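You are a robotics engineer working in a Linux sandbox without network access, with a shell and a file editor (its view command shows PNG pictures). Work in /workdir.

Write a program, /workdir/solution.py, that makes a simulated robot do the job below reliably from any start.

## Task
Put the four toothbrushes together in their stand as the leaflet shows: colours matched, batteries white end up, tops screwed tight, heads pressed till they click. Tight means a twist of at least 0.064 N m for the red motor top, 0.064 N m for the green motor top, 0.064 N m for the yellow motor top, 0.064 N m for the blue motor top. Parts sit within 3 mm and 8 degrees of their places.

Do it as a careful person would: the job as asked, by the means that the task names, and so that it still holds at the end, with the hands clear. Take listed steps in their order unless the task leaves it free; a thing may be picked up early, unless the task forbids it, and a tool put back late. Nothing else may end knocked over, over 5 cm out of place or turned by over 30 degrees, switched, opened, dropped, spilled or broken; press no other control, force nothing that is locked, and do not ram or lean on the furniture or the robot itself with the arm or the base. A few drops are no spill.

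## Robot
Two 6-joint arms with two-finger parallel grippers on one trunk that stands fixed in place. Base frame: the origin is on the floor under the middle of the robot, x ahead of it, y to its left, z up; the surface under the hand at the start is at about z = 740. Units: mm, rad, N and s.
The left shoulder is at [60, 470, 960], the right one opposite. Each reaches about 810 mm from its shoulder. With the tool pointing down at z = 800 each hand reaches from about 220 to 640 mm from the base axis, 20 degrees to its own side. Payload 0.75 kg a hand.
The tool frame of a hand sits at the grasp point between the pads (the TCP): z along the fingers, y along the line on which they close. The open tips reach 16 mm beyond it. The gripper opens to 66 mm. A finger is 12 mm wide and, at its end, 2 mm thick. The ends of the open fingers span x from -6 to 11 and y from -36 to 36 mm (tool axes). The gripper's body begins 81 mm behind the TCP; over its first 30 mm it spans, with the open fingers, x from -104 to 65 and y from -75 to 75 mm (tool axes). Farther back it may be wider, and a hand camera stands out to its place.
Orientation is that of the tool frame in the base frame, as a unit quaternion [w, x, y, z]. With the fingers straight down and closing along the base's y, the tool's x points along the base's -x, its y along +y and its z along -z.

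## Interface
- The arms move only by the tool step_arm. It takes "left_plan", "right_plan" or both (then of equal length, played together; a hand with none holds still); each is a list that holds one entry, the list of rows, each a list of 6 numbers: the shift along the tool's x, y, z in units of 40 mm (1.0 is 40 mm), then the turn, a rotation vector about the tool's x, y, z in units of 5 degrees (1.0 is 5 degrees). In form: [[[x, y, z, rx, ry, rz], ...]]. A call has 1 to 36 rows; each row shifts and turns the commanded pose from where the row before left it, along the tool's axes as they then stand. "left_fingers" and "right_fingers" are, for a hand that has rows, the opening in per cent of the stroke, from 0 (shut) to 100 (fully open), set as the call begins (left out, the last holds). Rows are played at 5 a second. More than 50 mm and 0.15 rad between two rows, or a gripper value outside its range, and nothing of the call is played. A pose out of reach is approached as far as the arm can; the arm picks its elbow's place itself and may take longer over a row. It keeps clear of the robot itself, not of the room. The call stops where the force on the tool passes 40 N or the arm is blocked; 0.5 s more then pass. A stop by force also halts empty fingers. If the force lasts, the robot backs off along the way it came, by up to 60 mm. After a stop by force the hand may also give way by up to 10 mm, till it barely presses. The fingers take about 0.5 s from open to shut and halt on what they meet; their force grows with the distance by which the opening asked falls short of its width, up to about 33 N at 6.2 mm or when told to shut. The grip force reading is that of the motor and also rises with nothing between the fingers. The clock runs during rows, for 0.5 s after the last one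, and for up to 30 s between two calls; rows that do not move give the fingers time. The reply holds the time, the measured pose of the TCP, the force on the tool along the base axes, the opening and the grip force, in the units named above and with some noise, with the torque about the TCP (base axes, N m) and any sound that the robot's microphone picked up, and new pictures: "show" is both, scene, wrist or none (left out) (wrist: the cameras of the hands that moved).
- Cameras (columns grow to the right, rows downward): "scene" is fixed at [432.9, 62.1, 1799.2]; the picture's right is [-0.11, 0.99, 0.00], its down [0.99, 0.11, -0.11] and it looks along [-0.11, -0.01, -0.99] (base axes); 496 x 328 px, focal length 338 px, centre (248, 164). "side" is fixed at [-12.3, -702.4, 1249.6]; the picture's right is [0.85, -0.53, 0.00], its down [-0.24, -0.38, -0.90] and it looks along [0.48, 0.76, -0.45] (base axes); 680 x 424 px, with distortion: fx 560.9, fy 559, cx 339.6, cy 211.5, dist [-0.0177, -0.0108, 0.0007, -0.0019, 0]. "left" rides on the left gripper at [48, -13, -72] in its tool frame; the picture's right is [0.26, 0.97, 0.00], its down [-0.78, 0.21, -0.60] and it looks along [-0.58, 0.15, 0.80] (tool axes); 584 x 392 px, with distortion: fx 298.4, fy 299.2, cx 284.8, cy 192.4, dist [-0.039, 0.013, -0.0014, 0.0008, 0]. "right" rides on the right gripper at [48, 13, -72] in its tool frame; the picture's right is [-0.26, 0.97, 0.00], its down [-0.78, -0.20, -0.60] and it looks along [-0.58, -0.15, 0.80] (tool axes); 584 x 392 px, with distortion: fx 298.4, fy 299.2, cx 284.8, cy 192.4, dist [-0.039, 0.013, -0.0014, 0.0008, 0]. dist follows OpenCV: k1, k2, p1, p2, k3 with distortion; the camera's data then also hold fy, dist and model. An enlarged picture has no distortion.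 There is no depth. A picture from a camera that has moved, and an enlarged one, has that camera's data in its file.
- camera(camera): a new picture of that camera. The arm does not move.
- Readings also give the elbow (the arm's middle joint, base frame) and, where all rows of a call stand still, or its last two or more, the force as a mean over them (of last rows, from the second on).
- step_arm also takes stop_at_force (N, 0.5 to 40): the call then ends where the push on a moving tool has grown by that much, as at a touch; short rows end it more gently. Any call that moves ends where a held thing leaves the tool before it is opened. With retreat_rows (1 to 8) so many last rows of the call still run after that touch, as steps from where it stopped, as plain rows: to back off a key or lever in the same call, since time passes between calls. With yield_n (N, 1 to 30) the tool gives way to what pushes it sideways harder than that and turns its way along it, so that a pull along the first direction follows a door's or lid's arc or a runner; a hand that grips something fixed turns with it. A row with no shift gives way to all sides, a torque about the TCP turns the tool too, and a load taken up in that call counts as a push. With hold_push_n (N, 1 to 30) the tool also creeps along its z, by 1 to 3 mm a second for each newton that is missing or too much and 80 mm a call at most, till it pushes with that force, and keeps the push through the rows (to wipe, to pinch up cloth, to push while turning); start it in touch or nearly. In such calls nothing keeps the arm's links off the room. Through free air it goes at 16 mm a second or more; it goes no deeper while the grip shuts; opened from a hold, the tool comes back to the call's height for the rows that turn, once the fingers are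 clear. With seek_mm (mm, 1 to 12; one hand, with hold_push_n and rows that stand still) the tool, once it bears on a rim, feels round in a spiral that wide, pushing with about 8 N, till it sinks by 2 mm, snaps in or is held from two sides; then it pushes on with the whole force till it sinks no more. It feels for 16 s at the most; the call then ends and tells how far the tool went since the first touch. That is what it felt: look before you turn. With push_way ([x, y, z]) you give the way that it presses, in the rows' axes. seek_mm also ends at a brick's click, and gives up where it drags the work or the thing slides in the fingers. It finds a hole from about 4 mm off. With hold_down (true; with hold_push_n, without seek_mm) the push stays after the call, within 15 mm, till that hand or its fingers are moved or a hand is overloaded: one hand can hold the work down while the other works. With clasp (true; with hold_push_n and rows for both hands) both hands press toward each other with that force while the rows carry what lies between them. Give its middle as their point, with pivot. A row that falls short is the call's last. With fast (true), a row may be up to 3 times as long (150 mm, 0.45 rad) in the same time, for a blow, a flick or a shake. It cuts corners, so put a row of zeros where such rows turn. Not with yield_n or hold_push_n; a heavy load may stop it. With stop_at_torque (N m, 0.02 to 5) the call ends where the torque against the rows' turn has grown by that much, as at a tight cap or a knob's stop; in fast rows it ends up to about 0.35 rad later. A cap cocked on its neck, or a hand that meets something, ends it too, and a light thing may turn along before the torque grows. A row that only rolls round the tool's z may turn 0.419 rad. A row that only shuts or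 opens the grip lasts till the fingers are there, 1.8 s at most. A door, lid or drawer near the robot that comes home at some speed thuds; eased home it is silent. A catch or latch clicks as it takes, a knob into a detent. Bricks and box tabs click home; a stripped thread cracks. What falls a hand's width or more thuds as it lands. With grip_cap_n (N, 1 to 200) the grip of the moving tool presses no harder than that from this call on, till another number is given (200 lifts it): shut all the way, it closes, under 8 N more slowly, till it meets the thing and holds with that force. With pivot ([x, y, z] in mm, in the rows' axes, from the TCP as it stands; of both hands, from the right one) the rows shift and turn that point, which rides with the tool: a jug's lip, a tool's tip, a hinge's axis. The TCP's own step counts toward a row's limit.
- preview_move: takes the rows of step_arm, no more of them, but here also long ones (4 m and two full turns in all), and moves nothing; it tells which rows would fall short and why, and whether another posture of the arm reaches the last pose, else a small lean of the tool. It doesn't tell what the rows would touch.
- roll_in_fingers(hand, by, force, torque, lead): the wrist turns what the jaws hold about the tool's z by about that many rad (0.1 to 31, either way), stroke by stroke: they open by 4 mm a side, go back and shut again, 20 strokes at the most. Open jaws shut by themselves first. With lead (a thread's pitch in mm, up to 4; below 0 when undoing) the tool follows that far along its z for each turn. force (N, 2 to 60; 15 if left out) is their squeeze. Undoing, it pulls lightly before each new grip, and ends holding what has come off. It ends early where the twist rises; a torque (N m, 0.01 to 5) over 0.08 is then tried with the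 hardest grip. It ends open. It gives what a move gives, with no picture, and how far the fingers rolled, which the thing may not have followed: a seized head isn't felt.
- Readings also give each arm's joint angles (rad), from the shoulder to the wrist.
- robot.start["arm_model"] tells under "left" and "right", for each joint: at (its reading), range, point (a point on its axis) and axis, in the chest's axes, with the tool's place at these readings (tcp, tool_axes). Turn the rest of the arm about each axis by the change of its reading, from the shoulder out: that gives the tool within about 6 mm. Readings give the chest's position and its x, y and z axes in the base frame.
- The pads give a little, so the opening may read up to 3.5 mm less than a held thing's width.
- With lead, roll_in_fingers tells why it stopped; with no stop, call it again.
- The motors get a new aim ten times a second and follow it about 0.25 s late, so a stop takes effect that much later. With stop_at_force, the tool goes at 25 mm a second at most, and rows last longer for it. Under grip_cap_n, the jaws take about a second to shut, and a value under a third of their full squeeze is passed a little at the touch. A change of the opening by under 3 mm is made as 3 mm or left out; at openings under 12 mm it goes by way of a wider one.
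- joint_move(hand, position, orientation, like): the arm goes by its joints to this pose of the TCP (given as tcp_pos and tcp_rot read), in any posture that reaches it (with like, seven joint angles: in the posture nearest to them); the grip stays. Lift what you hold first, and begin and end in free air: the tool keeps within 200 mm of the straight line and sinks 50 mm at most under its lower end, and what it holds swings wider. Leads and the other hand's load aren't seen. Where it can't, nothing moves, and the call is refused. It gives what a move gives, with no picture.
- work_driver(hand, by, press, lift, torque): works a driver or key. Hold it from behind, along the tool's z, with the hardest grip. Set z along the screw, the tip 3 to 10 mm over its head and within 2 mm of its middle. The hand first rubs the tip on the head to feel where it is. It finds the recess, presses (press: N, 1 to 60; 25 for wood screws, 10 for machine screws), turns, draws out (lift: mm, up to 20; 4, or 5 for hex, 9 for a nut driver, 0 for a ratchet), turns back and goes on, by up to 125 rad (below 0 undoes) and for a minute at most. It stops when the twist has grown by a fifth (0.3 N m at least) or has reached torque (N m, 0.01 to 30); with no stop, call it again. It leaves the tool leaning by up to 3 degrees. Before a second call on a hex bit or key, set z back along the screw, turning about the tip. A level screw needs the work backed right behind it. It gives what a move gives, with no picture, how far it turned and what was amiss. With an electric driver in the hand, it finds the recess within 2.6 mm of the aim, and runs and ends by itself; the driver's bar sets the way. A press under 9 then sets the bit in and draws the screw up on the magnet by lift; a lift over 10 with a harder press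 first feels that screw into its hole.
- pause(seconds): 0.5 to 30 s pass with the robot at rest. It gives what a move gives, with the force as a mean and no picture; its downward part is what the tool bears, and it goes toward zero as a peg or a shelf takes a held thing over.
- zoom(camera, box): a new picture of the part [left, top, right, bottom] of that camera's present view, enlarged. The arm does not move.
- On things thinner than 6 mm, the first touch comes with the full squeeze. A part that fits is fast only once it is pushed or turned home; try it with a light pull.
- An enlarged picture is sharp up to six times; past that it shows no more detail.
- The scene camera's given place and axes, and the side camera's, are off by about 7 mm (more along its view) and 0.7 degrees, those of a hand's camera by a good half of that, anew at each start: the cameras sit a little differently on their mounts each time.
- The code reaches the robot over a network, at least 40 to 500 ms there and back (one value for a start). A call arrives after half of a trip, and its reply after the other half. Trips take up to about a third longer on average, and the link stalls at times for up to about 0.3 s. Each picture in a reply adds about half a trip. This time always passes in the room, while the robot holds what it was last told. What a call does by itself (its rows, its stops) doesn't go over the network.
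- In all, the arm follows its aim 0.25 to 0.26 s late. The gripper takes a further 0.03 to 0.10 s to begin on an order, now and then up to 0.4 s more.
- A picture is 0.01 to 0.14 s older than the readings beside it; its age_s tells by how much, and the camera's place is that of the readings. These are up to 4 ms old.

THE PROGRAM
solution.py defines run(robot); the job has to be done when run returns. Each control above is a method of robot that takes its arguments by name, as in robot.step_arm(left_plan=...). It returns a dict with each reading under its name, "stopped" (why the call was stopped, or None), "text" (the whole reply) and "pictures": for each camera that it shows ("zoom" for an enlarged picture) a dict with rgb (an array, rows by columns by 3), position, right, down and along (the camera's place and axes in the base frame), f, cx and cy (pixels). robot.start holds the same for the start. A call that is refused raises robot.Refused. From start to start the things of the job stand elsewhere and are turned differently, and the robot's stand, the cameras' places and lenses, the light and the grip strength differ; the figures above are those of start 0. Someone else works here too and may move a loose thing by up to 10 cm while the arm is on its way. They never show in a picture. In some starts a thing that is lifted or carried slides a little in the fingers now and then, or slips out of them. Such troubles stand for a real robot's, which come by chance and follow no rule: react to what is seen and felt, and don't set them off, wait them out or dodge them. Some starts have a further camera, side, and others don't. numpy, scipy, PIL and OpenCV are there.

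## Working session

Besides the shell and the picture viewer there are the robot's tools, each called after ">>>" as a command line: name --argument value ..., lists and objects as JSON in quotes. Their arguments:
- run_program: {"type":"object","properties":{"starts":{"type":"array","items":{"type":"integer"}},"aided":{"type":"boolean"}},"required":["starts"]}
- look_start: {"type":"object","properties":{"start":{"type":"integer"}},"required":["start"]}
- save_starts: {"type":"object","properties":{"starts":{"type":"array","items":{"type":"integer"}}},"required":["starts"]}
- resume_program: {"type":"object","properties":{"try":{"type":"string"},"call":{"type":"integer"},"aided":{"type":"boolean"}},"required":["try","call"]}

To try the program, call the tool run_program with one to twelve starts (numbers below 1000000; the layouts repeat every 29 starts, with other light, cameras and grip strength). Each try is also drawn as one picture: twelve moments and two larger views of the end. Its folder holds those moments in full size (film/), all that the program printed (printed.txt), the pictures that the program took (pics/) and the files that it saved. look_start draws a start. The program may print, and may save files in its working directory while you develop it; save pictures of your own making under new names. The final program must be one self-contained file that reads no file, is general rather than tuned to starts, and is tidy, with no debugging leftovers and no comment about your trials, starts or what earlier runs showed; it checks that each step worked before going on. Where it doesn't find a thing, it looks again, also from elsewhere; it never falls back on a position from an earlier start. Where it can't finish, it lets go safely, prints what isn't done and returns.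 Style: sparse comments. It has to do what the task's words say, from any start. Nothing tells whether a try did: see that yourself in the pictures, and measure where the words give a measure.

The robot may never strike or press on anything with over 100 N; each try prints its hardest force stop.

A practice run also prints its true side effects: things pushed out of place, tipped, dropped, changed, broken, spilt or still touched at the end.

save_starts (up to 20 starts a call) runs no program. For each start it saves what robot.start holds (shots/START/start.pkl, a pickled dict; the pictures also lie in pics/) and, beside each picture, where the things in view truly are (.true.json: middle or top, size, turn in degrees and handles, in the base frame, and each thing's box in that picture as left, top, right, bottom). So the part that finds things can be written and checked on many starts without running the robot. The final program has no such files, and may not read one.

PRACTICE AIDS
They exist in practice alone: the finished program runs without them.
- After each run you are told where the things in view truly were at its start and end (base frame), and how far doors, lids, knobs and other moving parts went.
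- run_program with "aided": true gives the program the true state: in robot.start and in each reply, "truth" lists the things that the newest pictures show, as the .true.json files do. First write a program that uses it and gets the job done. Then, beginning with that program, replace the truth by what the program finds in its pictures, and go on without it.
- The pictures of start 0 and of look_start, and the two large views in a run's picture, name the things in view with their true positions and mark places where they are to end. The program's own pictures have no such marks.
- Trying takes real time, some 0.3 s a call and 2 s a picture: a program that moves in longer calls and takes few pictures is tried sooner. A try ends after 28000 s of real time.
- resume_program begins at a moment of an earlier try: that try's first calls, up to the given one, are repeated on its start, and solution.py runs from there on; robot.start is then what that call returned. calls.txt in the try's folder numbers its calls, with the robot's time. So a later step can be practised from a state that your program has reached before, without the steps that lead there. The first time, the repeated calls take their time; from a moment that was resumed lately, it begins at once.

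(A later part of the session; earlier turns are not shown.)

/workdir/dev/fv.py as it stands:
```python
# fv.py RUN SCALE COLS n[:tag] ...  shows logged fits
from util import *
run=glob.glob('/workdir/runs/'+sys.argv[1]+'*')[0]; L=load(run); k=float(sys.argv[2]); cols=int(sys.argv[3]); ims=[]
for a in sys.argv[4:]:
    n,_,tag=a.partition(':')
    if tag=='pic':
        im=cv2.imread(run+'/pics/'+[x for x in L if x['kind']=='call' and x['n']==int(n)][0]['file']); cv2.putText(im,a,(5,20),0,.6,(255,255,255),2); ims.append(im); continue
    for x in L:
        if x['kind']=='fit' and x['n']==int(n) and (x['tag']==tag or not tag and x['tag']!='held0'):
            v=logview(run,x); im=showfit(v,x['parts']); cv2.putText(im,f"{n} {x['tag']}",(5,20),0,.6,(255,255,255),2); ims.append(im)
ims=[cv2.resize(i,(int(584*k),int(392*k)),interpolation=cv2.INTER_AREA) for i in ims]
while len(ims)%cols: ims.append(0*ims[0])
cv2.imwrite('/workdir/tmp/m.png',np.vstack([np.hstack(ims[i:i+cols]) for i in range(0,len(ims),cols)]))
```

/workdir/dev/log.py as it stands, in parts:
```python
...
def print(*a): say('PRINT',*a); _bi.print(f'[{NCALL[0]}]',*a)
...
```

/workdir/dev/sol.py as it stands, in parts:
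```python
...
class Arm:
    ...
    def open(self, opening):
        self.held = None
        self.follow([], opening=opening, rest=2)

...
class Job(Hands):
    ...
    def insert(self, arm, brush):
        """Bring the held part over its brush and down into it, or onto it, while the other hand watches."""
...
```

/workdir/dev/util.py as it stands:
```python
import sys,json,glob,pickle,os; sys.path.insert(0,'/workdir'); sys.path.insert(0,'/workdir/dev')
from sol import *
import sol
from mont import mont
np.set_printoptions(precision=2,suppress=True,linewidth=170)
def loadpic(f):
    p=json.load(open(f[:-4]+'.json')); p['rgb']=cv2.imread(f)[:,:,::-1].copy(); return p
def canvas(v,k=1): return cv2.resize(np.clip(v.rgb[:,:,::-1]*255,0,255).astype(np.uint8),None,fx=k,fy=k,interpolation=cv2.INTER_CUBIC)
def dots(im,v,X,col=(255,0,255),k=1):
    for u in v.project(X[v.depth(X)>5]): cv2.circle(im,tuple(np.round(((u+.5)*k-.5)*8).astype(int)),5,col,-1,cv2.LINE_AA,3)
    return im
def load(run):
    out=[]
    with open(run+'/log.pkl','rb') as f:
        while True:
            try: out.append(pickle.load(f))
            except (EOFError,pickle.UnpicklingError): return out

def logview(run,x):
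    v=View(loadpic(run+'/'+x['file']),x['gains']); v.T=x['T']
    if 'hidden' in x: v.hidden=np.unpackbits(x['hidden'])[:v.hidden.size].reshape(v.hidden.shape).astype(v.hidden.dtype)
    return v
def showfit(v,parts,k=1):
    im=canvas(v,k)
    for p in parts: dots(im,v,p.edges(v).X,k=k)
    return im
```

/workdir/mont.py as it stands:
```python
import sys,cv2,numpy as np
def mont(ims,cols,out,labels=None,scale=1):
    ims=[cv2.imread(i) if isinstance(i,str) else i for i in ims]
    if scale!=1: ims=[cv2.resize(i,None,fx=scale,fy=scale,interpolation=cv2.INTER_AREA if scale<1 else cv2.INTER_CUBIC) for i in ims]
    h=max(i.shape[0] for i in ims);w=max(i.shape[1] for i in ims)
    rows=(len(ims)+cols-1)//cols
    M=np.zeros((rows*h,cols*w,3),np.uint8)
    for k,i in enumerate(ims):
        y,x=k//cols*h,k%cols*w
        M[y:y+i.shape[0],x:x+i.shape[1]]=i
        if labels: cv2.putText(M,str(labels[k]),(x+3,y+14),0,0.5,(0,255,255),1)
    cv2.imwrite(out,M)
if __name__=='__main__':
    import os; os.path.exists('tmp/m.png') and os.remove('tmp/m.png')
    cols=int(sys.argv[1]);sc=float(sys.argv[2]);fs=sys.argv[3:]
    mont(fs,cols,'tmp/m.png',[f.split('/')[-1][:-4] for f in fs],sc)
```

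```bash
cd /workdir && for s in 5 0 6; do echo == $s; awk '/=== MOUNT/{k=$5; t=(k=="top"); if(t)print} /=== (run_down|tighten)/{t=0} t&&/plan|bear|settle|inspect/' runs/030_start$s/log.txt | awk '/ plan/{p=$0;next} /settle/{s=$0;next} /bear 2.5/{print p; print s; p=""} {print}' | grep -v '^$' | sed 's/F \[.*//; s/^\[\([0-9]*\) [0-9]*s\] */\1 /; s/open .*//' | cut -c1-110; done
```

```text
== 5
234 === MOUNT top blue brush
237 plan blue top right cost 2.57 take 10 give 10 
253 settle [0.2 2.1 2.9] n 4 bend 0.90
255 bear 2.50  moved [-0.8  0.1 -0.1] foot [-0.1  0.7 79.3] 
256 bear 4 3 moved [ 3.1  3.9 -2.9] foot [ 3.5  4.7 76.5] 
259 inspect blue top True [-0.  -3.   4.3] [-1.5  0.1  0.7] [0.45, 0.81, 0.32, 0.23] 
343 === MOUNT top red brush
345 plan red top left cost 7.82 take 80 give 80 
359 settle [ 0.4 -0.   1.3] n 2 bend 1.73
361 bear 2.50  moved [-0.1 -0.3 -0.1] foot [ 0.3 -1.7 80.3] 
362 bear 4 3 moved [-4.8 -4.6 -3.7] foot [-4.4 -5.8 76.6] 
365 inspect red top True [0.6 0.3 6.6] [ 0.8 -0.9  1.1] [0.35, 0.76, 0.76, 0.71] TRUE [434.0, 151.0, 874.0] t0
420 === MOUNT top green brush
424 plan green top left cost 2.63 take -10 give -10 
441 settle [-0.9  0.6  0.5] n 4 bend 0.98
443 bear 2.50  moved [-0.1  0.2 -0.1] foot [-0.1 -0.2 79.2] 
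444 bear 4 3 moved [-6.2  6.9 -3.3] foot [-6.   6.7 76. ] 
447 inspect green top True [0.2 0.7 6. ] [ 0.7 -0.2  1.1] [0.35, 0.84, 0.84, 0.71] TRUE [436.0, 88.0, 874.0] t
503 === MOUNT top yellow brush
506 plan yellow top right cost 5.14 take 40 give 40 
518 settle [-0.1  0.4  1.8] n 1 bend 1.00
520 bear 2.50  moved [ 0.8  0.7 -4. ] foot [ 1.7  0.8 75.4] 
523 inspect yellow top True [ 0.4 -1.3  5.7] [-0.6 -0.1 -0.3] [0.47, 0.81, 0.82, 0.4] 
== 0
276 === MOUNT top blue brush
278 plan blue top right cost 6.25 take 90 give 90 
292 settle [ 0.2 -0.2  0.1] n 3 bend 1.59
294 bear 2.50  moved [ 1.2  0.6 -0. ] foot [ 2.1  0.5 80.2] 
295 bear 4 3 moved [ 0.9 -0.6  0. ] foot [ 3.6  0.4 80.3] 
300 settle [ 0.  -0.  -1.4] n 1 bend 1.58
302 bear 2.50  moved [ 1.4  0.6 -0. ] foot [ 1.2  0.7 80. ] 
303 bear 4 3 moved [ 0.3  2.4 -4.4] foot [ 1.7  3.7 75.7] 
306 inspect blue top True [-0.  -0.2  6. ] [-1.   0.3 -1.1] [0.37, 0.8, 0.81, 0.32] 
370 === MOUNT top red brush
373 plan red top left cost 6.20 take 90 give 90 
388 settle [-0.3 -0.6  1.3] n 4 bend 1.63
390 bear 2.50  moved [ 0.6 -0.7 -1.3] foot [ 0.8 -0.9 78.6] 
391 bear 4 3 moved [ 1.2 -1.  -0.3] foot [ 2.2 -2.3 78.4] 
396 settle [0.  0.5 0.7] n 1 bend 1.63
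398 bear 2.50  moved [ 0.3 -0.2 -0.1] foot [-0.6 -0.8 78.9] 
399 bear 4 3 moved [-1.2 -1.6 -4.6] foot [-1.5 -3.  74.5] 
402 inspect red top True [0.4 0.3 6.6] [ 0.9 -1.1 -0.7] [0.36, 0.81, 0.8, 0.68] TRUE [434.0, 102.0, 874.0] t0 
463 === MOUNT top green brush
467 plan green top left cost 5.75 take -40 give -40 
482 settle [ 0.3 -0.1  1. ] n 3 bend 1.10
484 bear 2.50  moved [ 0.   0.  -0.2] foot [ 0.2  0.4 80.2] 
485 bear 4 3 moved [ 1.  -1.6 -4.2] foot [ 1.3 -1.  76.1] 
488 inspect green top True [0.3 0.8 6.2] [ 0.8 -0.3  1.1] [0.31, 0.78, 0.72, 0.69] TRUE [434.0, 38.0, 874.0] t
548 === MOUNT top yellow brush
571 bear 1.50  moved [-0.4 -0.3 -4.1] foot [  -7.2 -200.8    5.4] 
573 === MOUNT top yellow brush
575 plan yellow top right cost 4.42 take 50 give 50 
589 settle [ 0.  -0.6  0.1] n 3 bend 1.19
591 bear 2.50  moved [ 0.6  0.  -0.3] foot [-0.3  1.5 79. ] 
592 bear 4 3 moved [-2.1 -0.5  0.1] foot [-2.3  1.  79.1] 
601 settle [ 0.  -0.7  1.1] n 4 bend 1.22
603 bear 2.50  moved [ 1.   0.3 -1.5] foot [ 2.   0.6 79.2] 
604 bear 4 3 moved [-0.   0.  -0.2] foot [ 2.4  1.  79. ] 
610 settle [ 0.3 -0.4 -0.7] n 1 bend 1.24
612 bear 2.50  moved [1.1 0.6 0. ] foot [ 1.6  2.1 79.1] 
613 bear 4 3 moved [ 0.8  2.6 -0.2] foot [ 2.7  4.4 79. ] 
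619 settle [ 0.2  0.4 -0.3] n 1 bend 1.24
621 bear 2.50  moved [ 1.2  0.7 -0.6] foot [ 1.1  1.5 79.4] 
622 bear 4 3 moved [ 1.6  3.  -0.2] foot [ 2.7  4.3 79.2] 
629 settle [0.3 0.2 0.3] n 3 bend 1.25
631 bear 2.50  moved [ 1.4  0.8 -0.7] foot [ 1.7 -0.2 79. ] 
632 bear 4 3 moved [ 1.4  1.5 -4.5] foot [ 2.6  0.7 74.5] 
635 inspect yellow top True [ 0.7 -1.8  5.6] [-0.2  0.2 -1.5] [0.46, 0.76, 0.79, 0.55] TRUE [435.0, -22.0, 874
== 6
280 === MOUNT top blue brush
282 plan blue top right cost 2.63 take 10 give 10 
296 settle [-0.6  0.   0.1] n 3 bend 0.86
298 bear 2.50  moved [ 0.8  1.  -2.4] foot [ 0.4  0.5 75.2] 
301 inspect blue top True [-0.  -1.8  3.8] [-1.3 -0.3  1.7] [0.68, 0.78, 0.35, 0.18] 
359 === MOUNT top red brush
361 plan red top left cost 6.22 take -70 give -70 
377 settle [-0.1 -0.2  0.9] n 2 bend 1.40
379 bear 2.50  moved [ 0.6 -0.8  0.1] foot [ 1.5 -0.9 80.1] 
380 bear 4 3 moved [ 2.4  0.9 -0.7] foot [ 4.2 -0.1 79.5] 
386 settle [ 0.4  0.1 -0.7] n 2 bend 1.41
388 bear 2.50  moved [ 0.9 -1.5 -0.5] foot [ 2.5 -3.7 80.4] 
389 bear 4 3 moved [ 0.3 -0.5  0.1] foot [ 3.4 -4.3 80.6] 
398 settle [ 0.1 -0.2  0.2] n 4 bend 1.41
400 bear 2.50  moved [ 0.6 -0.6 -4. ] foot [ 1.6 -0.3 76.7] 
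403 inspect red top True [-0.1 -0.7  6.4] [ 0.4 -0.3  0.2] [0.41, 0.85, 0.85, 0.44] TRUE [484.0, 100.0, 874.0]
482 === MOUNT top green brush
486 plan green top left cost 5.24 take 50 give 50 
503 settle [ 0.2 -0.2  0.8] n 4 bend 1.19
505 bear 2.50  moved [ 0.7 -0.8 -0.4] foot [ 1.2 -1.6 79.6] 
506 bear 4 3 moved [0.7 0.5 0.1] foot [ 1.8 -1.1 79.7] 
513 settle [0.1 0.1 0.8] n 3 bend 1.18
515 bear 2.50  moved [ 1.2 -0.6 -0.5] foot [ 1.  -0.9 79.9] 
516 bear 4 3 moved [ 6.3  1.3 -3.8] foot [ 7.2  0.6 76. ] 
519 inspect green top True [0.3 0.8 5.9] [ 0.6 -0.3  0.4] [0.37, 0.82, 0.82, 0.43] TRUE [485.0, 38.0, 874.0] t
642 === MOUNT top yellow brush
644 plan yellow top right cost 6.27 take 90 give 90 
659 settle [-0.3  0.   0.5] n 1 bend 1.33
661 bear 2.50  moved [ 0.8  0.7 -0.1] foot [ 0.7  2.3 79.7] 
662 bear 4 3 moved [-0.8 -2.5  0.1] foot [ 0.9  0.3 79.9] 
668 settle [ 0.1  0.1 -0.7] n 1 bend 1.29
670 bear 2.50  moved [0.1 0.  0.2] foot [ 0.7  3.1 85.7] 
671 bear 4 3 moved [-1.2 -1.6 -0.7] foot [ 0.3  1.8 85.2] 
680 settle [-0.1 -0.5  0.8] n 4 bend 1.32
682 bear 2.50  moved [ 0.8  1.5 -4.1] foot [ 1.8  0.9 78.5] 
683 bear 4 3 moved [-0.2 -1.6 -0.9] foot [ 2.4 -0.1 77.8] 
696 inspect yellow top False [0. 0. 0.] [0.  0.  0.7] [0.11, 0.04, 0.03, 0.01] 
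696 === MOUNT top yellow brush
737 === MOUNT top yellow brush
737 === MOUNT top yellow brush
737 === MOUNT top yellow brush
737 === MOUNT top yellow brush
```

```bash
cd /workdir && W=190 ./lv 030_start5 290 315 | grep "view\|hold" ; cat > tmp/a.py <<'EOF'
import sys; sys.path.insert(0,'dev')
from util import *
L=load('runs/030_start5')
for x in L:
    if x['kind']=='call' and (298<=x['n']<=302 or 313<=x['n']<=316) and 'left_tcp_pos' in x['r']:
        r=x['r']; print(x['n'],x['file'],[ (k,len(v[0])) for k,v in x['kw'].items() if 'plan' in k],r['right_tcp_pos'],r['right_joint angles'],r['right_wrist_force'],r['right_gripper_width'],r['left_tcp_pos'],r['left_wrist_force'])
        if x['n']==301: print(np.array(x['kw']['right_plan'][0]))
EOF
python3 tmp/a.py; python3 dev/fv.py 030_start5 0.62 4 298 300:pic 313:pic 320 705 707 708
```

```text
[290 744s]  hold left 80 59.74 turn 0 300.00 3.56
[292 761s]  view 337_left unlocated
[299 776s]  view 344_right innov [-0.  -0.  -0.1] nudge [ 0.   0.  -0.1]
[304 784s]  hold left 80 59.74 turn 0 300.00 3.58
[306 798s]  view 352_left unlocated
[313 813s]  view 359_right innov [-0.2  0.   0.2] nudge [-0.1  0.   0.1]
299 344_right.png [('right_plan', 35)] [430.3, -24.0, 927.5] [0.88, 0.981, 0.0, 0.424, -0.007, 1.73, -2.854] [1.6, 0.6, 2.4] 35.6 [417.4, -36.1, 814.6] [-2.3, 4.4, 4.6]
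300 None [('right_plan', 7)] [431.5, -22.8, 900.4] [0.881, 0.883, 0.0, 0.702, -0.009, 1.497, -2.859] [5.5, 7.5, 12.7] 35.6 [417.9, -35.8, 814.6] [-1.2, 3.4, 4.8]
301 None [('right_plan', 3)] [432.4, -23.0, 900.7] [0.881, 0.869, 0.0, 0.731, -0.014, 1.471, -2.848] [-6.3, -7.8, 0.4] 35.6 [418.1, -35.9, 815.0] [-1.1, 1.9, 2.1]
[[-0.17  0.06  0.77 -0.18 -0.61  0.13]
 [-0.08  0.1   0.37 -0.14 -0.26  0.04]
 [ 0.    0.    0.    0.   -0.   -0.  ]]
302 None [('right_plan', 4)] [438.1, -38.0, 944.5] [0.855, 0.82, 0.0, 0.674, -0.009, 1.573, -2.875] [-0.4, 0.2, -4.7] 35.6 [417.9, -36.0, 815.1] [-0.5, 1.0, 0.0]
313 359_right.png [('right_plan', 35)] [431.5, -33.0, 919.5] [0.874, 0.941, 0.0, 0.529, -0.024, 1.684, -2.866] [-11.3, -13.4, -3.1] 35.6 [417.1, -36.3, 816.2] [-2.4, 4.6, 4.5]
314 None [('right_plan', 7)] [429.7, -29.6, 871.6] [0.878, 0.906, 0.0, 0.754, -0.014, 1.464, -2.847] [11.7, 13.7, 0.0] 35.6 [417.2, -36.4, 816.2] [-2.4, 5.0, 4.3]
315 None [('right_plan', 2)] [431.6, -32.7, 868.5] [0.874, 0.906, 0.0, 0.766, -0.021, 1.456, -2.866] [7.7, 8.0, -1.7] 35.6 [417.2, -36.5, 816.2] [-3.2, 4.0, 4.1]
316 None [('right_plan', 3)] [432.4, -33.6, 868.8] [0.873, 0.904, 0.0, 0.766, -0.024, 1.457, -2.866] [1.4, 1.0, -0.6] 24.8 [417.2, -36.6, 816.3] [-2.7, 4.0, 5.0]Traceback (most recent call last):
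  File "/workdir/dev/fv.py", line 7, in <module>
    im=cv2.imread(run+'/pics/'+[x for x in L if x['kind']=='call' and x['n']==int(n)][0]['file']); cv2.putText(im,a,(5,20),0,.6,(255,255,255),2); ims.append(im); continue
                  ~~~~~~~~~~~~^~~~~~~~~~~~~~~~~~~~~~~~~~~~~~~~~~~~~~~~~~~~~~~~~~~~~~~~~~~~~~~~~~
TypeError: can only concatenate str (not "NoneType") to str
```

View /workdir/tmp/m.png

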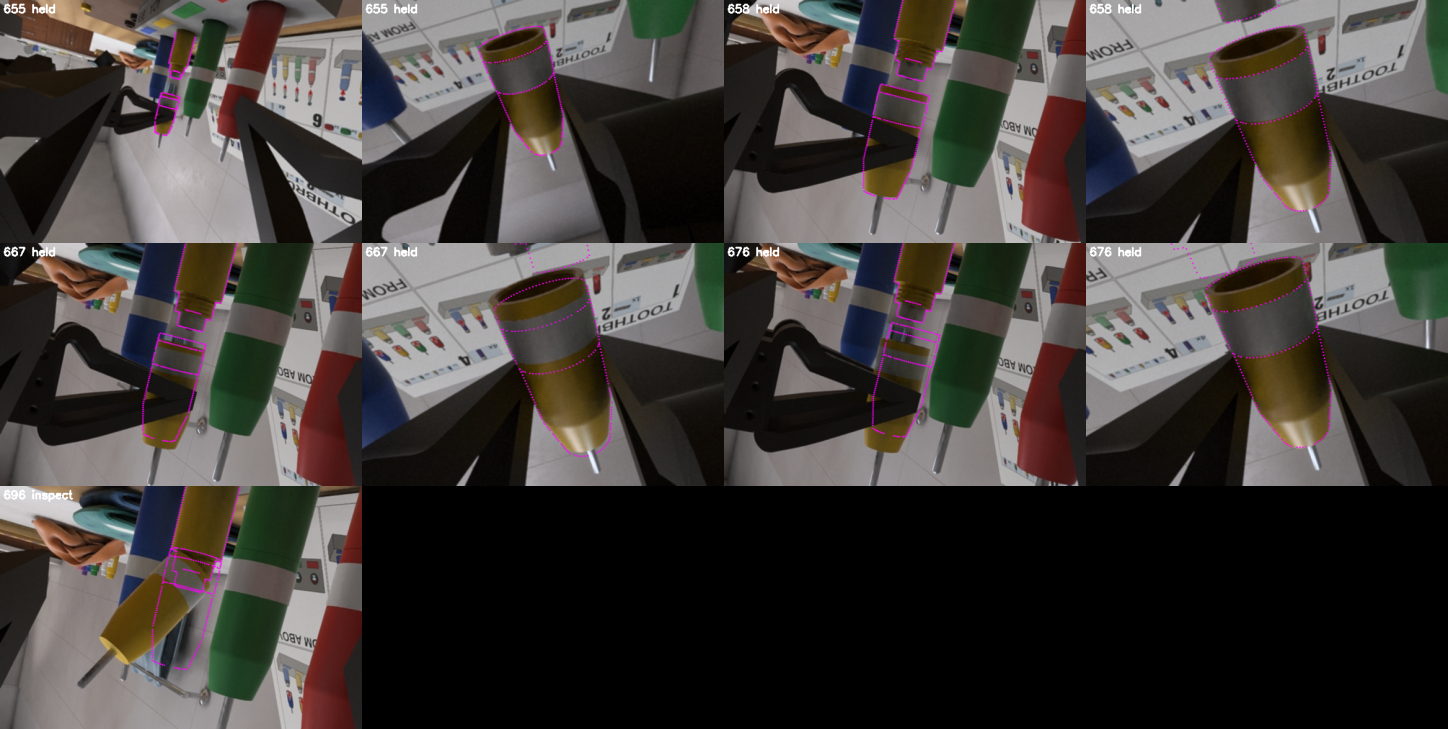

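```bash
cd /workdir && W=200 ./lv 030_start0 835 1045 'view\|settle\|refind' | sed 's/^\[\([0-9]*\) [0-9]*s\] */\1 /' | grep -v "!! mount\|!! insert\|PRINT\|let_go\|put_away" | cut -c1-160 | head -120; python3 dev/fv.py 030_start5 0.62 4 298 320 705 707 708 
```

```text
836 align left [-0.2 -0.3 -0.3] [0.65]
838 watch right from [  18. -192.   10.]
839 align right [-0.9  1.2  0.1] [0.83]
839 inspect head True [ 0.4 -0.2  1.6] [ 0.1 -2.1 -0.1] [0.67, 0.67, 0.49, 0.43] TRUE [515.0, 183.0, 784.0] t0 y-90.0
839 plan head left cost 3.33 take 0 give 0 open 24.10 tip s 10.00 
839 === MOUNT head red brush
839 plan head left cost 3.33 take 0 give 0 open 24.10 tip s 10.00 
842 measure head True moved [-1.1  1.8  0. ] tilt 0 nudge [ 0.   0.  -0.5] [0.84, 0.24, 0.92, 0.52, 0.49, 0.9, 0.17, 0.92] TRUE [515.0, 243.0, 784.0] t0 y-90.0
842 plan head left cost 2.94 take 0 give 0 open 24.10 tip s 10.00 
849 closed 12.90 33.10
850 insert
852 watch right from [ -21. -220.   42.]
853 align left [-1.8 -0.2 -0.6] [0.85]
853 align right [-2.5  0.1 -0.3] [0.82]
853 held foot [0.1 0.5 0.4] turn [ 0.3 -0.8  0. ] [0.43, 0.07, 0.07, 0.11, 0.12, 0.07, 0.05, 0.11, 0.28]
856 align left [ 0.7  0.4 -0.9] [0.76]
856 align right [ 0.5 -0.9 -0.2] [0.84]
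856 !! see_held the head is not seen in the fingers
857 set_down
859 held foot [-0.   0.1  0.4] turn [-0.3 -0.3 -0. ] [0.64, 0.38, 0.54, 0.38, 0.11, 0.39, 0.64, 0.03, 0.41]
860 held foot [-0.3  0.3  0.6] turn [-0.4 -0.6  0.1] [0.69, 0.38, 0.37, 0.54, 0.32, 0.22, 0.32, 0.42, 0.13]
863 bear 1.50  moved [-0.   0.  -0.6] foot [-54.6 161.9  -6.1] F [-1.7, 0.4, 4.6] Tq [-0.14, -0.19, 0.04]
865 === MOUNT head red brush
865 plan head left cost 4.36 take -20 give -20 open 24.10 tip s 10.42 
867 measure head True moved [ 0.8 -0.2  0. ] tilt 0 nudge [ 0.   0.  -0.4] [0.9, 0.9, 0.66, 0.28, 0.24, 0.24, 0.9, 0.9] TRUE [378.0, 264.0, 784.0] t0 y-141.0
867 plan head left cost 4.18 take -20 give -20 open 24.10 tip s 10.42 
872 closed 12.90 33.20
873 insert
875 watch right from [ -21. -216.   45.]
876 align left [-0.6 -0.8 -0. ] [0.7]
876 align right [-2.5 -0.  -0.5] [0.85]
876 held foot [-0.6  0.2 -0.8] turn [-0.2  0.4 -0.2] [0.79]
879 align left [-0.3  0.3  0.4] [0.77]
879 align right [ 0.3 -1.  -0.3] [0.85]
879 held foot [ 0.3 -0.1 -1.7] turn [-0.4  0.2 -0. ] [0.82]
883 bear 2.50  moved [-0.4  0.4 -7.8] foot [ -0.9  -0.9 143.2] F [-0.8, 0.5, 5.2] Tq [0.06, -0.06, 0.0]
886 > ['heard: snap']
887 press True [-0.7  0.8 -9.6]
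890 align right [ 1.3 -0.4  0.3] [0.62]
890 inspect head True [-0.1 -0.6  1.3] [-0.1  0.8 -1.9] [0.62, 0.62, 0.41, 0.31] TRUE [434.0, 101.0, 927.0] t1 y-89.0
890 plan head left cost 3.79 take 10 give 10 open 24.10 tip s 10.11 
890 === MOUNT head green brush
890 plan head left cost 3.79 take 10 give 10 open 24.10 tip s 10.11 
893 measure head True moved [-0.3 -0.6 -0.1] tilt 0 nudge [ 0.   0.  -0.5] [0.8, 0.3, 0.8, 0.54, 0.75, 0.8, 0.34, 0.79] TRUE [515.0, 183.0, 784.0] t0 y-90.0
893 plan head left cost 3.36 take 10 give 10 open 24.10 tip s 10.11 
899 closed 12.90 32.70
900 insert
902 watch right from [ -18. -188.    4.]
903 align left [-2.1  0.5 -0.3] [0.78]
903 align right [-2.7 -0.1 -0.2] [0.84]
903 held foot [0.1 0.3 1. ] turn [-0.4 -2.4 -0.1] [0.4, 0.2, 0.21, 0.09, 0.4, 0.06, 0.19, 0.03, 0.11]
906 align left [-0.7 -0.   1. ] [0.72]
906 align right [ 0.6 -0.2 -0.4] [0.81]
906 !! see_held the head is not seen in the fingers
907 set_down
909 held foot [-1.5  1.9  4.7] turn [-4.7 -3.3 -0. ] [0.68, 0.33, 0.45, 0.36, 0.71]
910 held foot [-0.  -0.3 -0.8] turn [ 0.7 -0.   0. ] [0.57, 0.31, 0.33, 0.14, 0.4, 0.12, 0.36, 0.44, 0.14]
913 bear 1.50  moved [-0.  -0.1  0. ] foot [55.2 91.7 -1.8] F [1.7, 0.1, 3.4] Tq [-0.1, -0.05, 0.04]
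915 === MOUNT head green brush
915 plan head left cost 4.66 take -30 give -30 open 24.10 tip s 10.94 
917 measure head True moved [-0.1 -2.   0. ] tilt 0 nudge [-0.2  0.2 -0.4] [0.83, 0.84, 0.42, 0.32, 0.08, 0.53, 0.84, 0.93] TRUE [489.0, 192.0, 784.0] t0 y-140.
917 plan head left cost 4.31 take -30 give -30 open 24.10 tip s 10.94 
921 closed 12.90 33.00
922 insert
925 watch right from [ -19. -187.    4.]
926 align left [ 0.4 -0.   0. ] [0.33]
926 align right [-2.5 -0.1 -0.3] [0.85]
926 held foot [ 0.1  1.  -2.1] turn [ 1.2 -1.8 -1.1] [0.39, 0.27, 0.09, 0.09, 0.15, 0.24, 0.22, 0.07, 0.28]
929 align left [ 0.3  0.9 -0.1] [0.53]
929 align right [ 0.2 -0.2  0. ] [0.82]
929 held foot [-0.9 -2.5 -0.7] turn [-1.2  0.8 -1.5] [0.46, 0.19, 0.46, 0.2, 0.06, 0.22, 0.08, 0.11, 0.11]
935 bear 2.50  moved [ 0.1 -0.8 -4.3] foot [  0.6  -1.3 145.1] F [-0.1, -1.9, 6.0] Tq [0.16, -0.01, 0.06]
940 > ['heard: snap']
941 press True [ -0.7   1.8 -10. ]
944 align right [ 0.5 -1.1  1.5] [0.7]
944 inspect head True [ 0.2 -1.   2.6] [0.8 0.1 0.4] [0.57, 0.57, 0.53, 0.37] TRUE [435.0, 39.0, 928.0] t0 y-89.0
945 === MOUNT head green brush
945 plan head left cost 5.04 take -40 give -40 open 24.10 tip s 11.64 
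948 measure head True moved [-0.5 -1.3  0.2] tilt 0 nudge [-1.7 -0.3  0.2] [0.9, 0.47, 0.6, 0.9, 0.25, 0.94, 0.94, 0.94] TRUE [435.0, 39.0, 928.0] t0 y-89.0
948 plan head left cost 4.77 take -40 give -40 open 24.10 tip s 11.64 
953 closed 12.90 33.40
954 insert
956 watch right from [ -21. -224.    4.]
957 align left [-0.7 -0.7  0. ] [0.31]
957 align right [0. 0. 0.] [0.15]
957 held foot [ 3.1 -1.5 -1.4] turn [ 0.8 -3.8 -0.1] [0.68, 0.09, 0.06, 0.07, 0.06, 0.07, 0.14, 0.07, 0.08]
960 align left [ 0.2  3.5 -0.5] [0.38]
960 align right [ 2.7 -0.1 -0.1] [0.39]
960 held foot [-1.  -0.6  1.3] turn [ 0.   0.2 -0. ] [0.54, 0.08, 0.02, 0.2, 0.17, 0.09, 0.07, 0.04, 0.17]
966 bear 2.50  moved [-5.2  4.3  0.5] foot [ -4.5   3.8 162.5] F [-3.9, 9.3, 5.3] Tq [-0.16, -0.28, -0.14]
968 > ['the left tool went since the first touch: [1.6, -1.0, -0.2]']
968 bear 4 3 moved [ 2.9 -2.  -0.8] foot [ -2.    2.3 161.6] F [-3.3, 7.5, 5.7] Tq [-0.19, -0.12, -0.19]
973 align left [0. 0. 0.] [0.3]
973 align right [ 1.9 -0.  -0.5] [0.33]
973 held foot [-1.5  0.7  1.4] turn [ 0.   1.5 -3.5] [0.53, 0.05, 0.19, 0.06, 0.07, 0.04, 0.05, 0.15, 0.12]
979 bear 2.50  moved [-7.   4.   0.8] foot [ -6.4   4.1 157.3] F [-2.9, 8.7, 7.6] Tq [-0.12, -0.41, -0.15]
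981 > ['the left tool went since the first touch: [0.9, -0.3, 0.3]']
981 bear 4 3 moved [ 3.  -1.9 -0.4] foot [ -4.2   3.1 156.8] F [-3.8, 8.4, 4.1] Tq [-0.24, -0.1, -0.12]
986 align left [0. 0. 0.] [0.22]
986 align right [ 1.8 -0.2 -1.7] [0.38]
986 held foot [-0.1  1.3  1.7] turn [ 0.9 -0.8 -3.8] [0.4, 0.12, 0.16, 0.08, 0.05, 0.13, 0.05, 0.15, 0.12]
992 bear 2.50  moved [-11.5   1.3   1.2] foot [ -7.9   1.9 157.7] F [-2.2, 8.5, 7.1] Tq [-0.02, -0.35, -0.15]
994 > ['the left tool went since the first touch: [0.9, -0.1, -0.1]']
994 bear 4 3 moved [ 1.8 -0.5 -0.2] foot [ -6.7   2.2 157.4] F [-2.6, 6.2, 5.8] Tq [-0.14, -0.16, -0.17]
999 align left [-1.   3.6 -0.5] [0.31]
999 align right [ 2.5 -0.2 -2.2] [0.43]
999 held foot [-4.6  8.1  2.1] turn [ 6.4  5.4 -2.1] [0.35, 0.1, 0.08, 0.1, 0.08, 0.12, 0.1, 0.19, 0.14]
1005 bear 2.50  moved [-5.9  2.2  0.7] foot [ -3.3   1.3 157.1] F [-2.4, 11.0, 6.0] Tq [-0.02, -0.21, -0.17]
1007 > ['the left tool went since the first touch: [-0.4, 2.6, -1.1]']
1007 bear 4 3 moved [ 0.4  2.1 -1.1] foot [ -3.3   3.7 156.1] F [-1.7, 5.8, 3.9] Tq [0.02, -0.08, -0.1]
1012 align left [0. 0. 0.] [0.0]
1012 align right [0. 0. 0.] [0.0]
1012 !! see_held the head is not seen in the fingers
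1013 set_down
1015 !! see_held the head is not seen in the fingers
1015 !! set_down the head is not seen in the fingers
1015 set_down
1016 !! see_held the head is not seen in the fingers
1016 !! set_down the head is not seen in the fingers
1016 set_down
```

View /workdir/tmp/m.png

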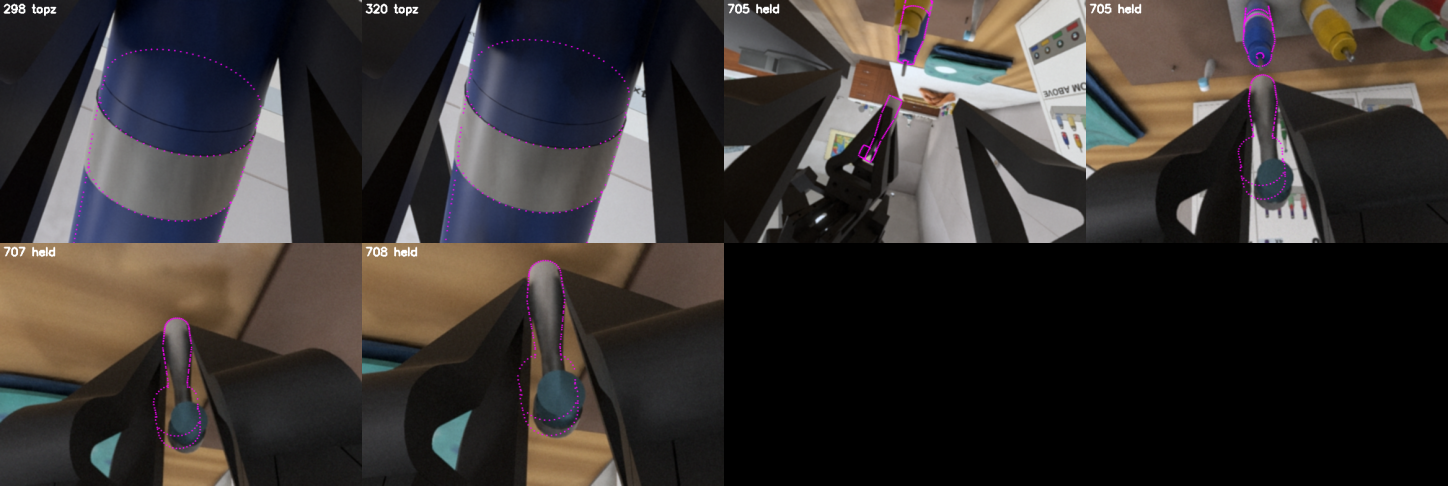

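```bash
cd /workdir && cat src/20_vision.py; python3 dev/fv.py 030_start0 0.62 4 853 855:pic 856:pic 903 905:pic 906:pic 929 562:pic 563:pic
```

```text
# ---------------------------------------------------------------- pictures

# hue, half width of the hue band, least saturation
HUES = {'red': (1, 12, 0.5), 'green': (132, 28, 0.36), 'blue': (222, 17, 0.42),
        'yellow': (48, 9, 0.52), 'purple': (270, 26, 0.3), 'cyan': (196, 22, 0.2),
        'towel': (44, 8, 0.6), 'shirt': (188, 28, 0.4)}
TINTS = {'red': (1, -0.8, -0.2), 'green': (-0.8, 1, -0.2), 'blue': (-0.7, -0.3, 1),
         'yellow': (0, 1, -1), 'purple': (0, -1, 1), 'cyan': (-1.5, 0.5, 1),
         'light': (0, 0.2, 0.8), 'dark': (-0.4, -0.4, -0.2)}


def shade(rgb, name):
    """A measure that is higher on things of this colour than on their usual backgrounds."""
    if name == 'vivid':
        return 1 - rgb.min(-1) / (rgb.max(-1) + 0.03)
    return np.log(np.maximum(rgb, 0) + 0.04) @ np.float32(TINTS[name])


class View:
    """An undistorted picture, the pose of its camera and maps of the colours in it."""

    def __init__(self, picture, gains):
        rgb = picture['rgb']
        self.f = picture['f']
        self.centre = np.array([picture['cx'], picture['cy']]) - 0.5
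        self.size = np.array(rgb.shape[1::-1])
        if 'dist' in picture:
            ideal = np.array([[self.f, 0, self.centre[0]], [0, self.f, self.centre[1]], [0, 0, 1]])
            real = ideal.copy()
            real[1, 1] = picture['fy']
            grid = cv2.initUndistortRectifyMap(real, np.array(picture['dist'], float), None, ideal,
                                               rgb.shape[1::-1], cv2.CV_32FC1)
            rgb = cv2.remap(rgb, *grid, cv2.INTER_CUBIC, borderMode=cv2.BORDER_REPLICATE)
        self.rgb = cv2.GaussianBlur(rgb.astype(np.float32), (0, 0), 0.7) * np.float32(gains / 255)
        self.T = self.given = camera_pose(picture)
        self.gains, self.doubt = gains, 1.5
        self.hidden = np.zeros(rgb.shape[:2], np.uint8)
        self.maps, self.located = {}, False

    @property
    def eye(self):
        return self.T[:3, 3]

    def balance(self, grey):
        self.gains = self.gains * grey.mean() / grey
        self.rgb, self.maps = self.rgb * np.float32(grey.mean() / grey), {}

    def map(self, name):
        if name not in self.maps:
            hue, sat, val = cv2.split(cv2.cvtColor(self.rgb, cv2.COLOR_RGB2HSV))
            if name == 'light':
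                m = ramp(sat, 0.24, 0.14) * ramp(val, 0.18, 0.28)
            else:
                middle, width, least = HUES[name]
                off = np.abs((hue - middle + 180) % 360 - 180)
                m = (ramp(off, width + 2.5, width - 2.5) * ramp(sat, least - 0.07, least + 0.07)
                     * ramp(val, 0.11, 0.16))
            self.maps[name] = m.astype(np.float32)
        return self.maps[name]

    def depth(self, X):
        return (X - self.eye) @ self.T[:3, 2]

    def project(self, X):
        v = (X - self.eye) @ self.T[:3, :3]
        return np.clip(v[..., :2] / np.maximum(v[..., 2:], 1) * self.f + self.centre, -9999, 9999)

    def cast(self, uv, z):
        """The points at height z that these pixels show."""
        ray = np.insert((np.asarray(uv) - self.centre) / self.f, 2, 1, -1) @ self.T[:3, :3].T
        return self.eye + ray * (z - self.eye[2]) / np.minimum(ray[..., 2:], -1e-3)

    def frames(self, uv, margin):
        return ((uv > margin) & (uv < self.size - 1 - margin)).all(-1)

    def shows(self, uv, margin=3):
        return self.frames(uv, margin) & (self.at(self.hidden, uv) == 0)

    def at(self, image, uv):
        x, y = np.moveaxis(np.clip(uv + 0.5, 0, self.size - 1).astype(int), -1, 0)
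        return image[y, x]

    def paint(self, mask, X, grow=0):
        """Fill the convex outline of the points X in a mask."""
        X = X[self.depth(X) > 4]
        if len(X) > 2:
            hull = cv2.convexHull(np.round(self.project(X) * 8).astype(np.int32))
            cv2.fillConvexPoly(mask, hull, 1, shift=3)
            if grow:
                cv2.polylines(mask, [hull], True, 1, int(2 * grow + 1), shift=3)


def camera_pose(picture):
    U, _, V = np.linalg.svd(np.array([picture['right'], picture['down'], picture['along']]).T)
    return pose(U @ V, picture['position'])


def sample(image, uv):
    return cv2.remap(image, uv.astype(np.float32), None, cv2.INTER_LINEAR,
                     borderMode=cv2.BORDER_REPLICATE)


class Edges:
    """Points on a model's edges: place, direction of the edge, the way out, the map inside."""

    def __init__(self, pieces):
        pieces = [(X, t, out, np.full(len(X), name, 'U8')) for X, t, out, name in pieces]
        self.X, self.along, self.out, self.name = (
            np.concatenate([np.broadcast_to(p[k], p[0].shape) if k < 3 else p[k] for p in pieces])
            for k in range(4))

    def keep(self, chosen):
        self.X, self.along = self.X[chosen], self.along[chosen]
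        self.out, self.name = self.out[chosen], self.name[chosen]
        return self

    def normals(self, eye):
        m = unit(np.cross(self.along, self.X - eye))
        return m * np.where(dot(m, self.out) < 0, -1, 1)[:, None]

    def search(self, view, reach, about):
        """Seek each edge within reach pixels. Gives the offsets of those that were found, their
        change with a twist of the model, and the number that should have been seen."""
        self.keep(view.shows(view.project(self.X), 4) & (view.depth(self.X) > 20))
        if not len(self.X):
            return np.zeros(0), np.zeros((0, 6)), 0
        uv, m = view.project(self.X), self.normals(view.eye)
        n = m @ view.T[:3, :2]
        scale = view.f / view.depth(self.X) / norm(n)
        n = unit(n)
        deep = int(np.clip(1.5 * scale.mean(), 3, 10))
        t = np.arange(-int(reach) - deep, int(reach) + 4.0)
        lines = uv[:, None] + t[:, None] * n[:, None]
        beside = n[:, None, ::-1] * [1.5, -1.5]
        C = sum(sample(view.rgb, lines + k * beside) for k in (-1, 0, 1)) / 3
        F = np.zeros(lines.shape[:2], np.float32)
        for name in set(self.name):
            F[self.name == name] = shade(C[self.name == name], name)
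        inside = np.mean([F[:, deep - k:-3 - k] for k in range(2, deep + 1)], 0)
        step = np.sqrt(norm(C[:, deep + 1:-2] - C[:, deep - 1:-4]))
        step *= ramp(inside - F[:, deep + 2:-1] / 2 - F[:, deep + 3:] / 2, 0.04, 0.25)
        t = t[deep:-3]
        offset = t[np.argmax(step * np.exp(-0.3 * (t / reach) ** 2), 1)]
        for _ in range(2):
            across = offset[:, None] + np.arange(-2.5, 2.6, 0.5)
            C = sample(view.rgb, uv[:, None] + across[..., None] * n[:, None])
            inner, outer = C[:, :1], C[:, -1:]
            share = dot(C - outer, inner - outer) / (dot(inner - outer, inner - outer) + 1e-9)
            offset = offset + np.clip(np.clip(share, 0, 1).sum(1) / 2 - 2.75, -1, 1)
        found = (step.max(1) > 0.15) & view.shows(uv + offset[:, None] * n, 4)
        J = np.c_[m, np.cross(self.X - about, m)] * scale[:, None]
        return offset[found], J[found], len(uv)


def circle(centre, radius, axes=np.eye(3), count=24):
    a = (np.arange(count) + 0.5) * 2 * np.pi / count
    out = np.outer(np.cos(a), axes[:, 0]) + np.outer(np.sin(a), axes[:, 1])
    return centre + radius * out, np.cross(axes[:, 2], out), out


def rectangle(T, x0, x1, y0, y1, z, spacing):
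    sides = []
    corners = np.array([[x0, y0, z], [x1, y0, z], [x1, y1, z], [x0, y1, z]], float)
    for a, b in zip(corners, np.roll(corners, -1, 0)):
        t = np.linspace(0, 1, int(norm(b - a) / spacing) + 3)[1:-1, None]
        along = unit(b - a)
        sides.append((apply(T, a + t * (b - a)), T[:3, :3] @ along, T[:3, :3] @ np.cross(along, UP)))
    return sides


def robust(offset, spread):
    return (1 + (offset / spread) ** 2) ** -2.0
```

View /workdir/tmp/m.png

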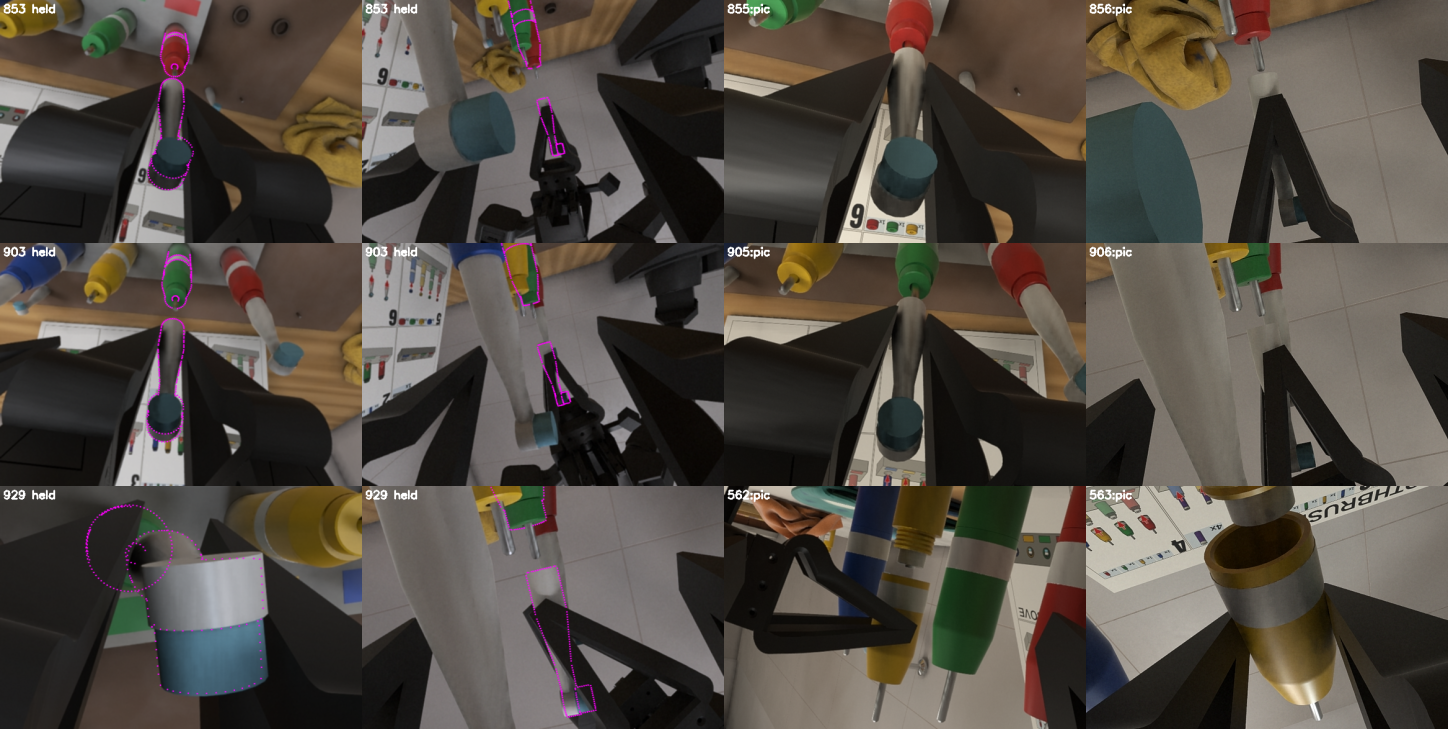

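```bash
cd /workdir && cat > dev/stat.py <<'EOF'
import sys,re,glob,collections
import numpy as np
S=collections.defaultdict(list)
for f in sorted(glob.glob('/workdir/runs/'+sys.argv[1]+'*/log.txt')):
    cur=None
    for l in open(f):
        m=re.match(r'\[(\d+) (\d+)s\]',l)
        if not m: continue
        n,t=int(m[1]),int(m[2])
        if '===' in l or 'END' in l:
            if cur: cur.update(calls=n-cur['n'],time=t-cur['t']); S[cur['k']].append(cur)
            w=l.split(); cur=dict(k=w[4] if 'MOUNT' in l else w[3],n=n,t=t,seq='',fail=False,run=f.split('/')[-2]) if '===' in l else None
        elif cur:
            if ' bear 2.5' in l: cur['seq']+='b'
            elif ' bear 4 3' in l: cur['seq']+='s'
            elif 'set_down' in l and '!!' not in l: cur['seq']+='D'
            elif 'survey' in l: cur['seq']+='V'
            elif 'PRINT' in l: cur['seq']+='!'
for k,v in S.items():
    print(k,len(v),'calls',int(np.median([c['calls'] for c in v])),'time',int(np.median([c['time'] for c in v])),dict(collections.Counter(c['seq'] for c in v)))
EOF
python3 dev/stat.py 030; cat > tmp/a.py <<'EOF'
import sys; sys.path.insert(0,'dev')
from util import *
for run in('030_start5','030_start0','030_start6'):
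    L=[x for x in load('runs/'+run) if x['kind']=='call']
    w=np.diff([x['wall'] for x in L]); A=[];t=0
    for a,x in zip(L,L[1:]):
        t0=a['r'].get('time_s',t); t=x['r'].get('time_s',t0)
        A.append([x['name']=='step_arm',x['name']=='zoom',x['name']=='camera',x['file'] is not None and x['name']=='step_arm',t-t0])
    A=np.array(A,float); c=np.linalg.lstsq(A,w,rcond=None)[0]; print(run,'per step,zoom,camera,shown,sim s',c,'totals',c*A.sum(0))
    for i in range(0,len(w),100): print('%.1f'%(w[i:i+100].sum()/A[i:i+100,4].sum()),end=' ')
    print()
EOF
python3 tmp/a.py; grep -h "align" runs/030_start*/log.txt | awk '{print $NF}' | tr -d '[]' | python3 -c "
import sys,numpy as np
a=np.array([float(x) for x in sys.stdin]); print(np.histogram(a,np.arange(0,1.01,.1))[0])"
```

```text
handle 19 calls 22 time 57 {'bs': 6, 'b': 6, 'bsbs': 1, '!': 5, '!!!!!!': 1}
battery 13 calls 26 time 61 {'bs': 4, 'bsb': 1, 'b': 5, 'bsbsb': 1, '!': 1, 'Vb': 1}
top 18 calls 25 time 72 {'bsbs': 3, 'bs': 4, '!D': 1, 'bsbsbsbsbs': 1, 'b': 2, 'bsbsb': 1, 'bsbsbs!': 1, 'VV!': 1, '!': 3, '!!!!!!': 1}
run_down 11 calls 35 time 123 {'': 11}
tighten 14 calls 22 time 56 {'': 11, '!': 3}
ring 8 calls 23 time 49 {'b': 7, 'bsb': 1}
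head 15 calls 25 time 60 {'b': 2, '!D': 3, 'b!': 1, 'bsbsbsbs!DDD': 1, 'V!DDD': 2, 'V!DDD!!!': 1, '!': 4, '!!!!!!': 1}
030_start5 per step,zoom,camera,shown,sim s [-2.1   0.99  1.1  -6.52  3.56] totals [-1390.41    99.27    20.81  -541.28  6937.45]
1.8 2.4 2.8 3.5 3.1 2.7 2.2 1.7 
030_start0 per step,zoom,camera,shown,sim s [ -3.43   1.42   1.49 -11.56   4.47] totals [-3103.17   237.96    41.7  -1641.12 13792.15]
1.8 2.9 2.9 3.9 2.9 2.9 3.8 2.1 2.6 5.5 2.0 
030_start6 per step,zoom,camera,shown,sim s [ -2.12   0.95   1.44 -10.08   3.88] totals [-1303.25    94.17    30.16 -1038.42  7325.89]
1.8 1.9 1.9 3.5 3.3 3.6 3.4 1.3 
[11  3  4 17 13 32 41 48 67  7]
```

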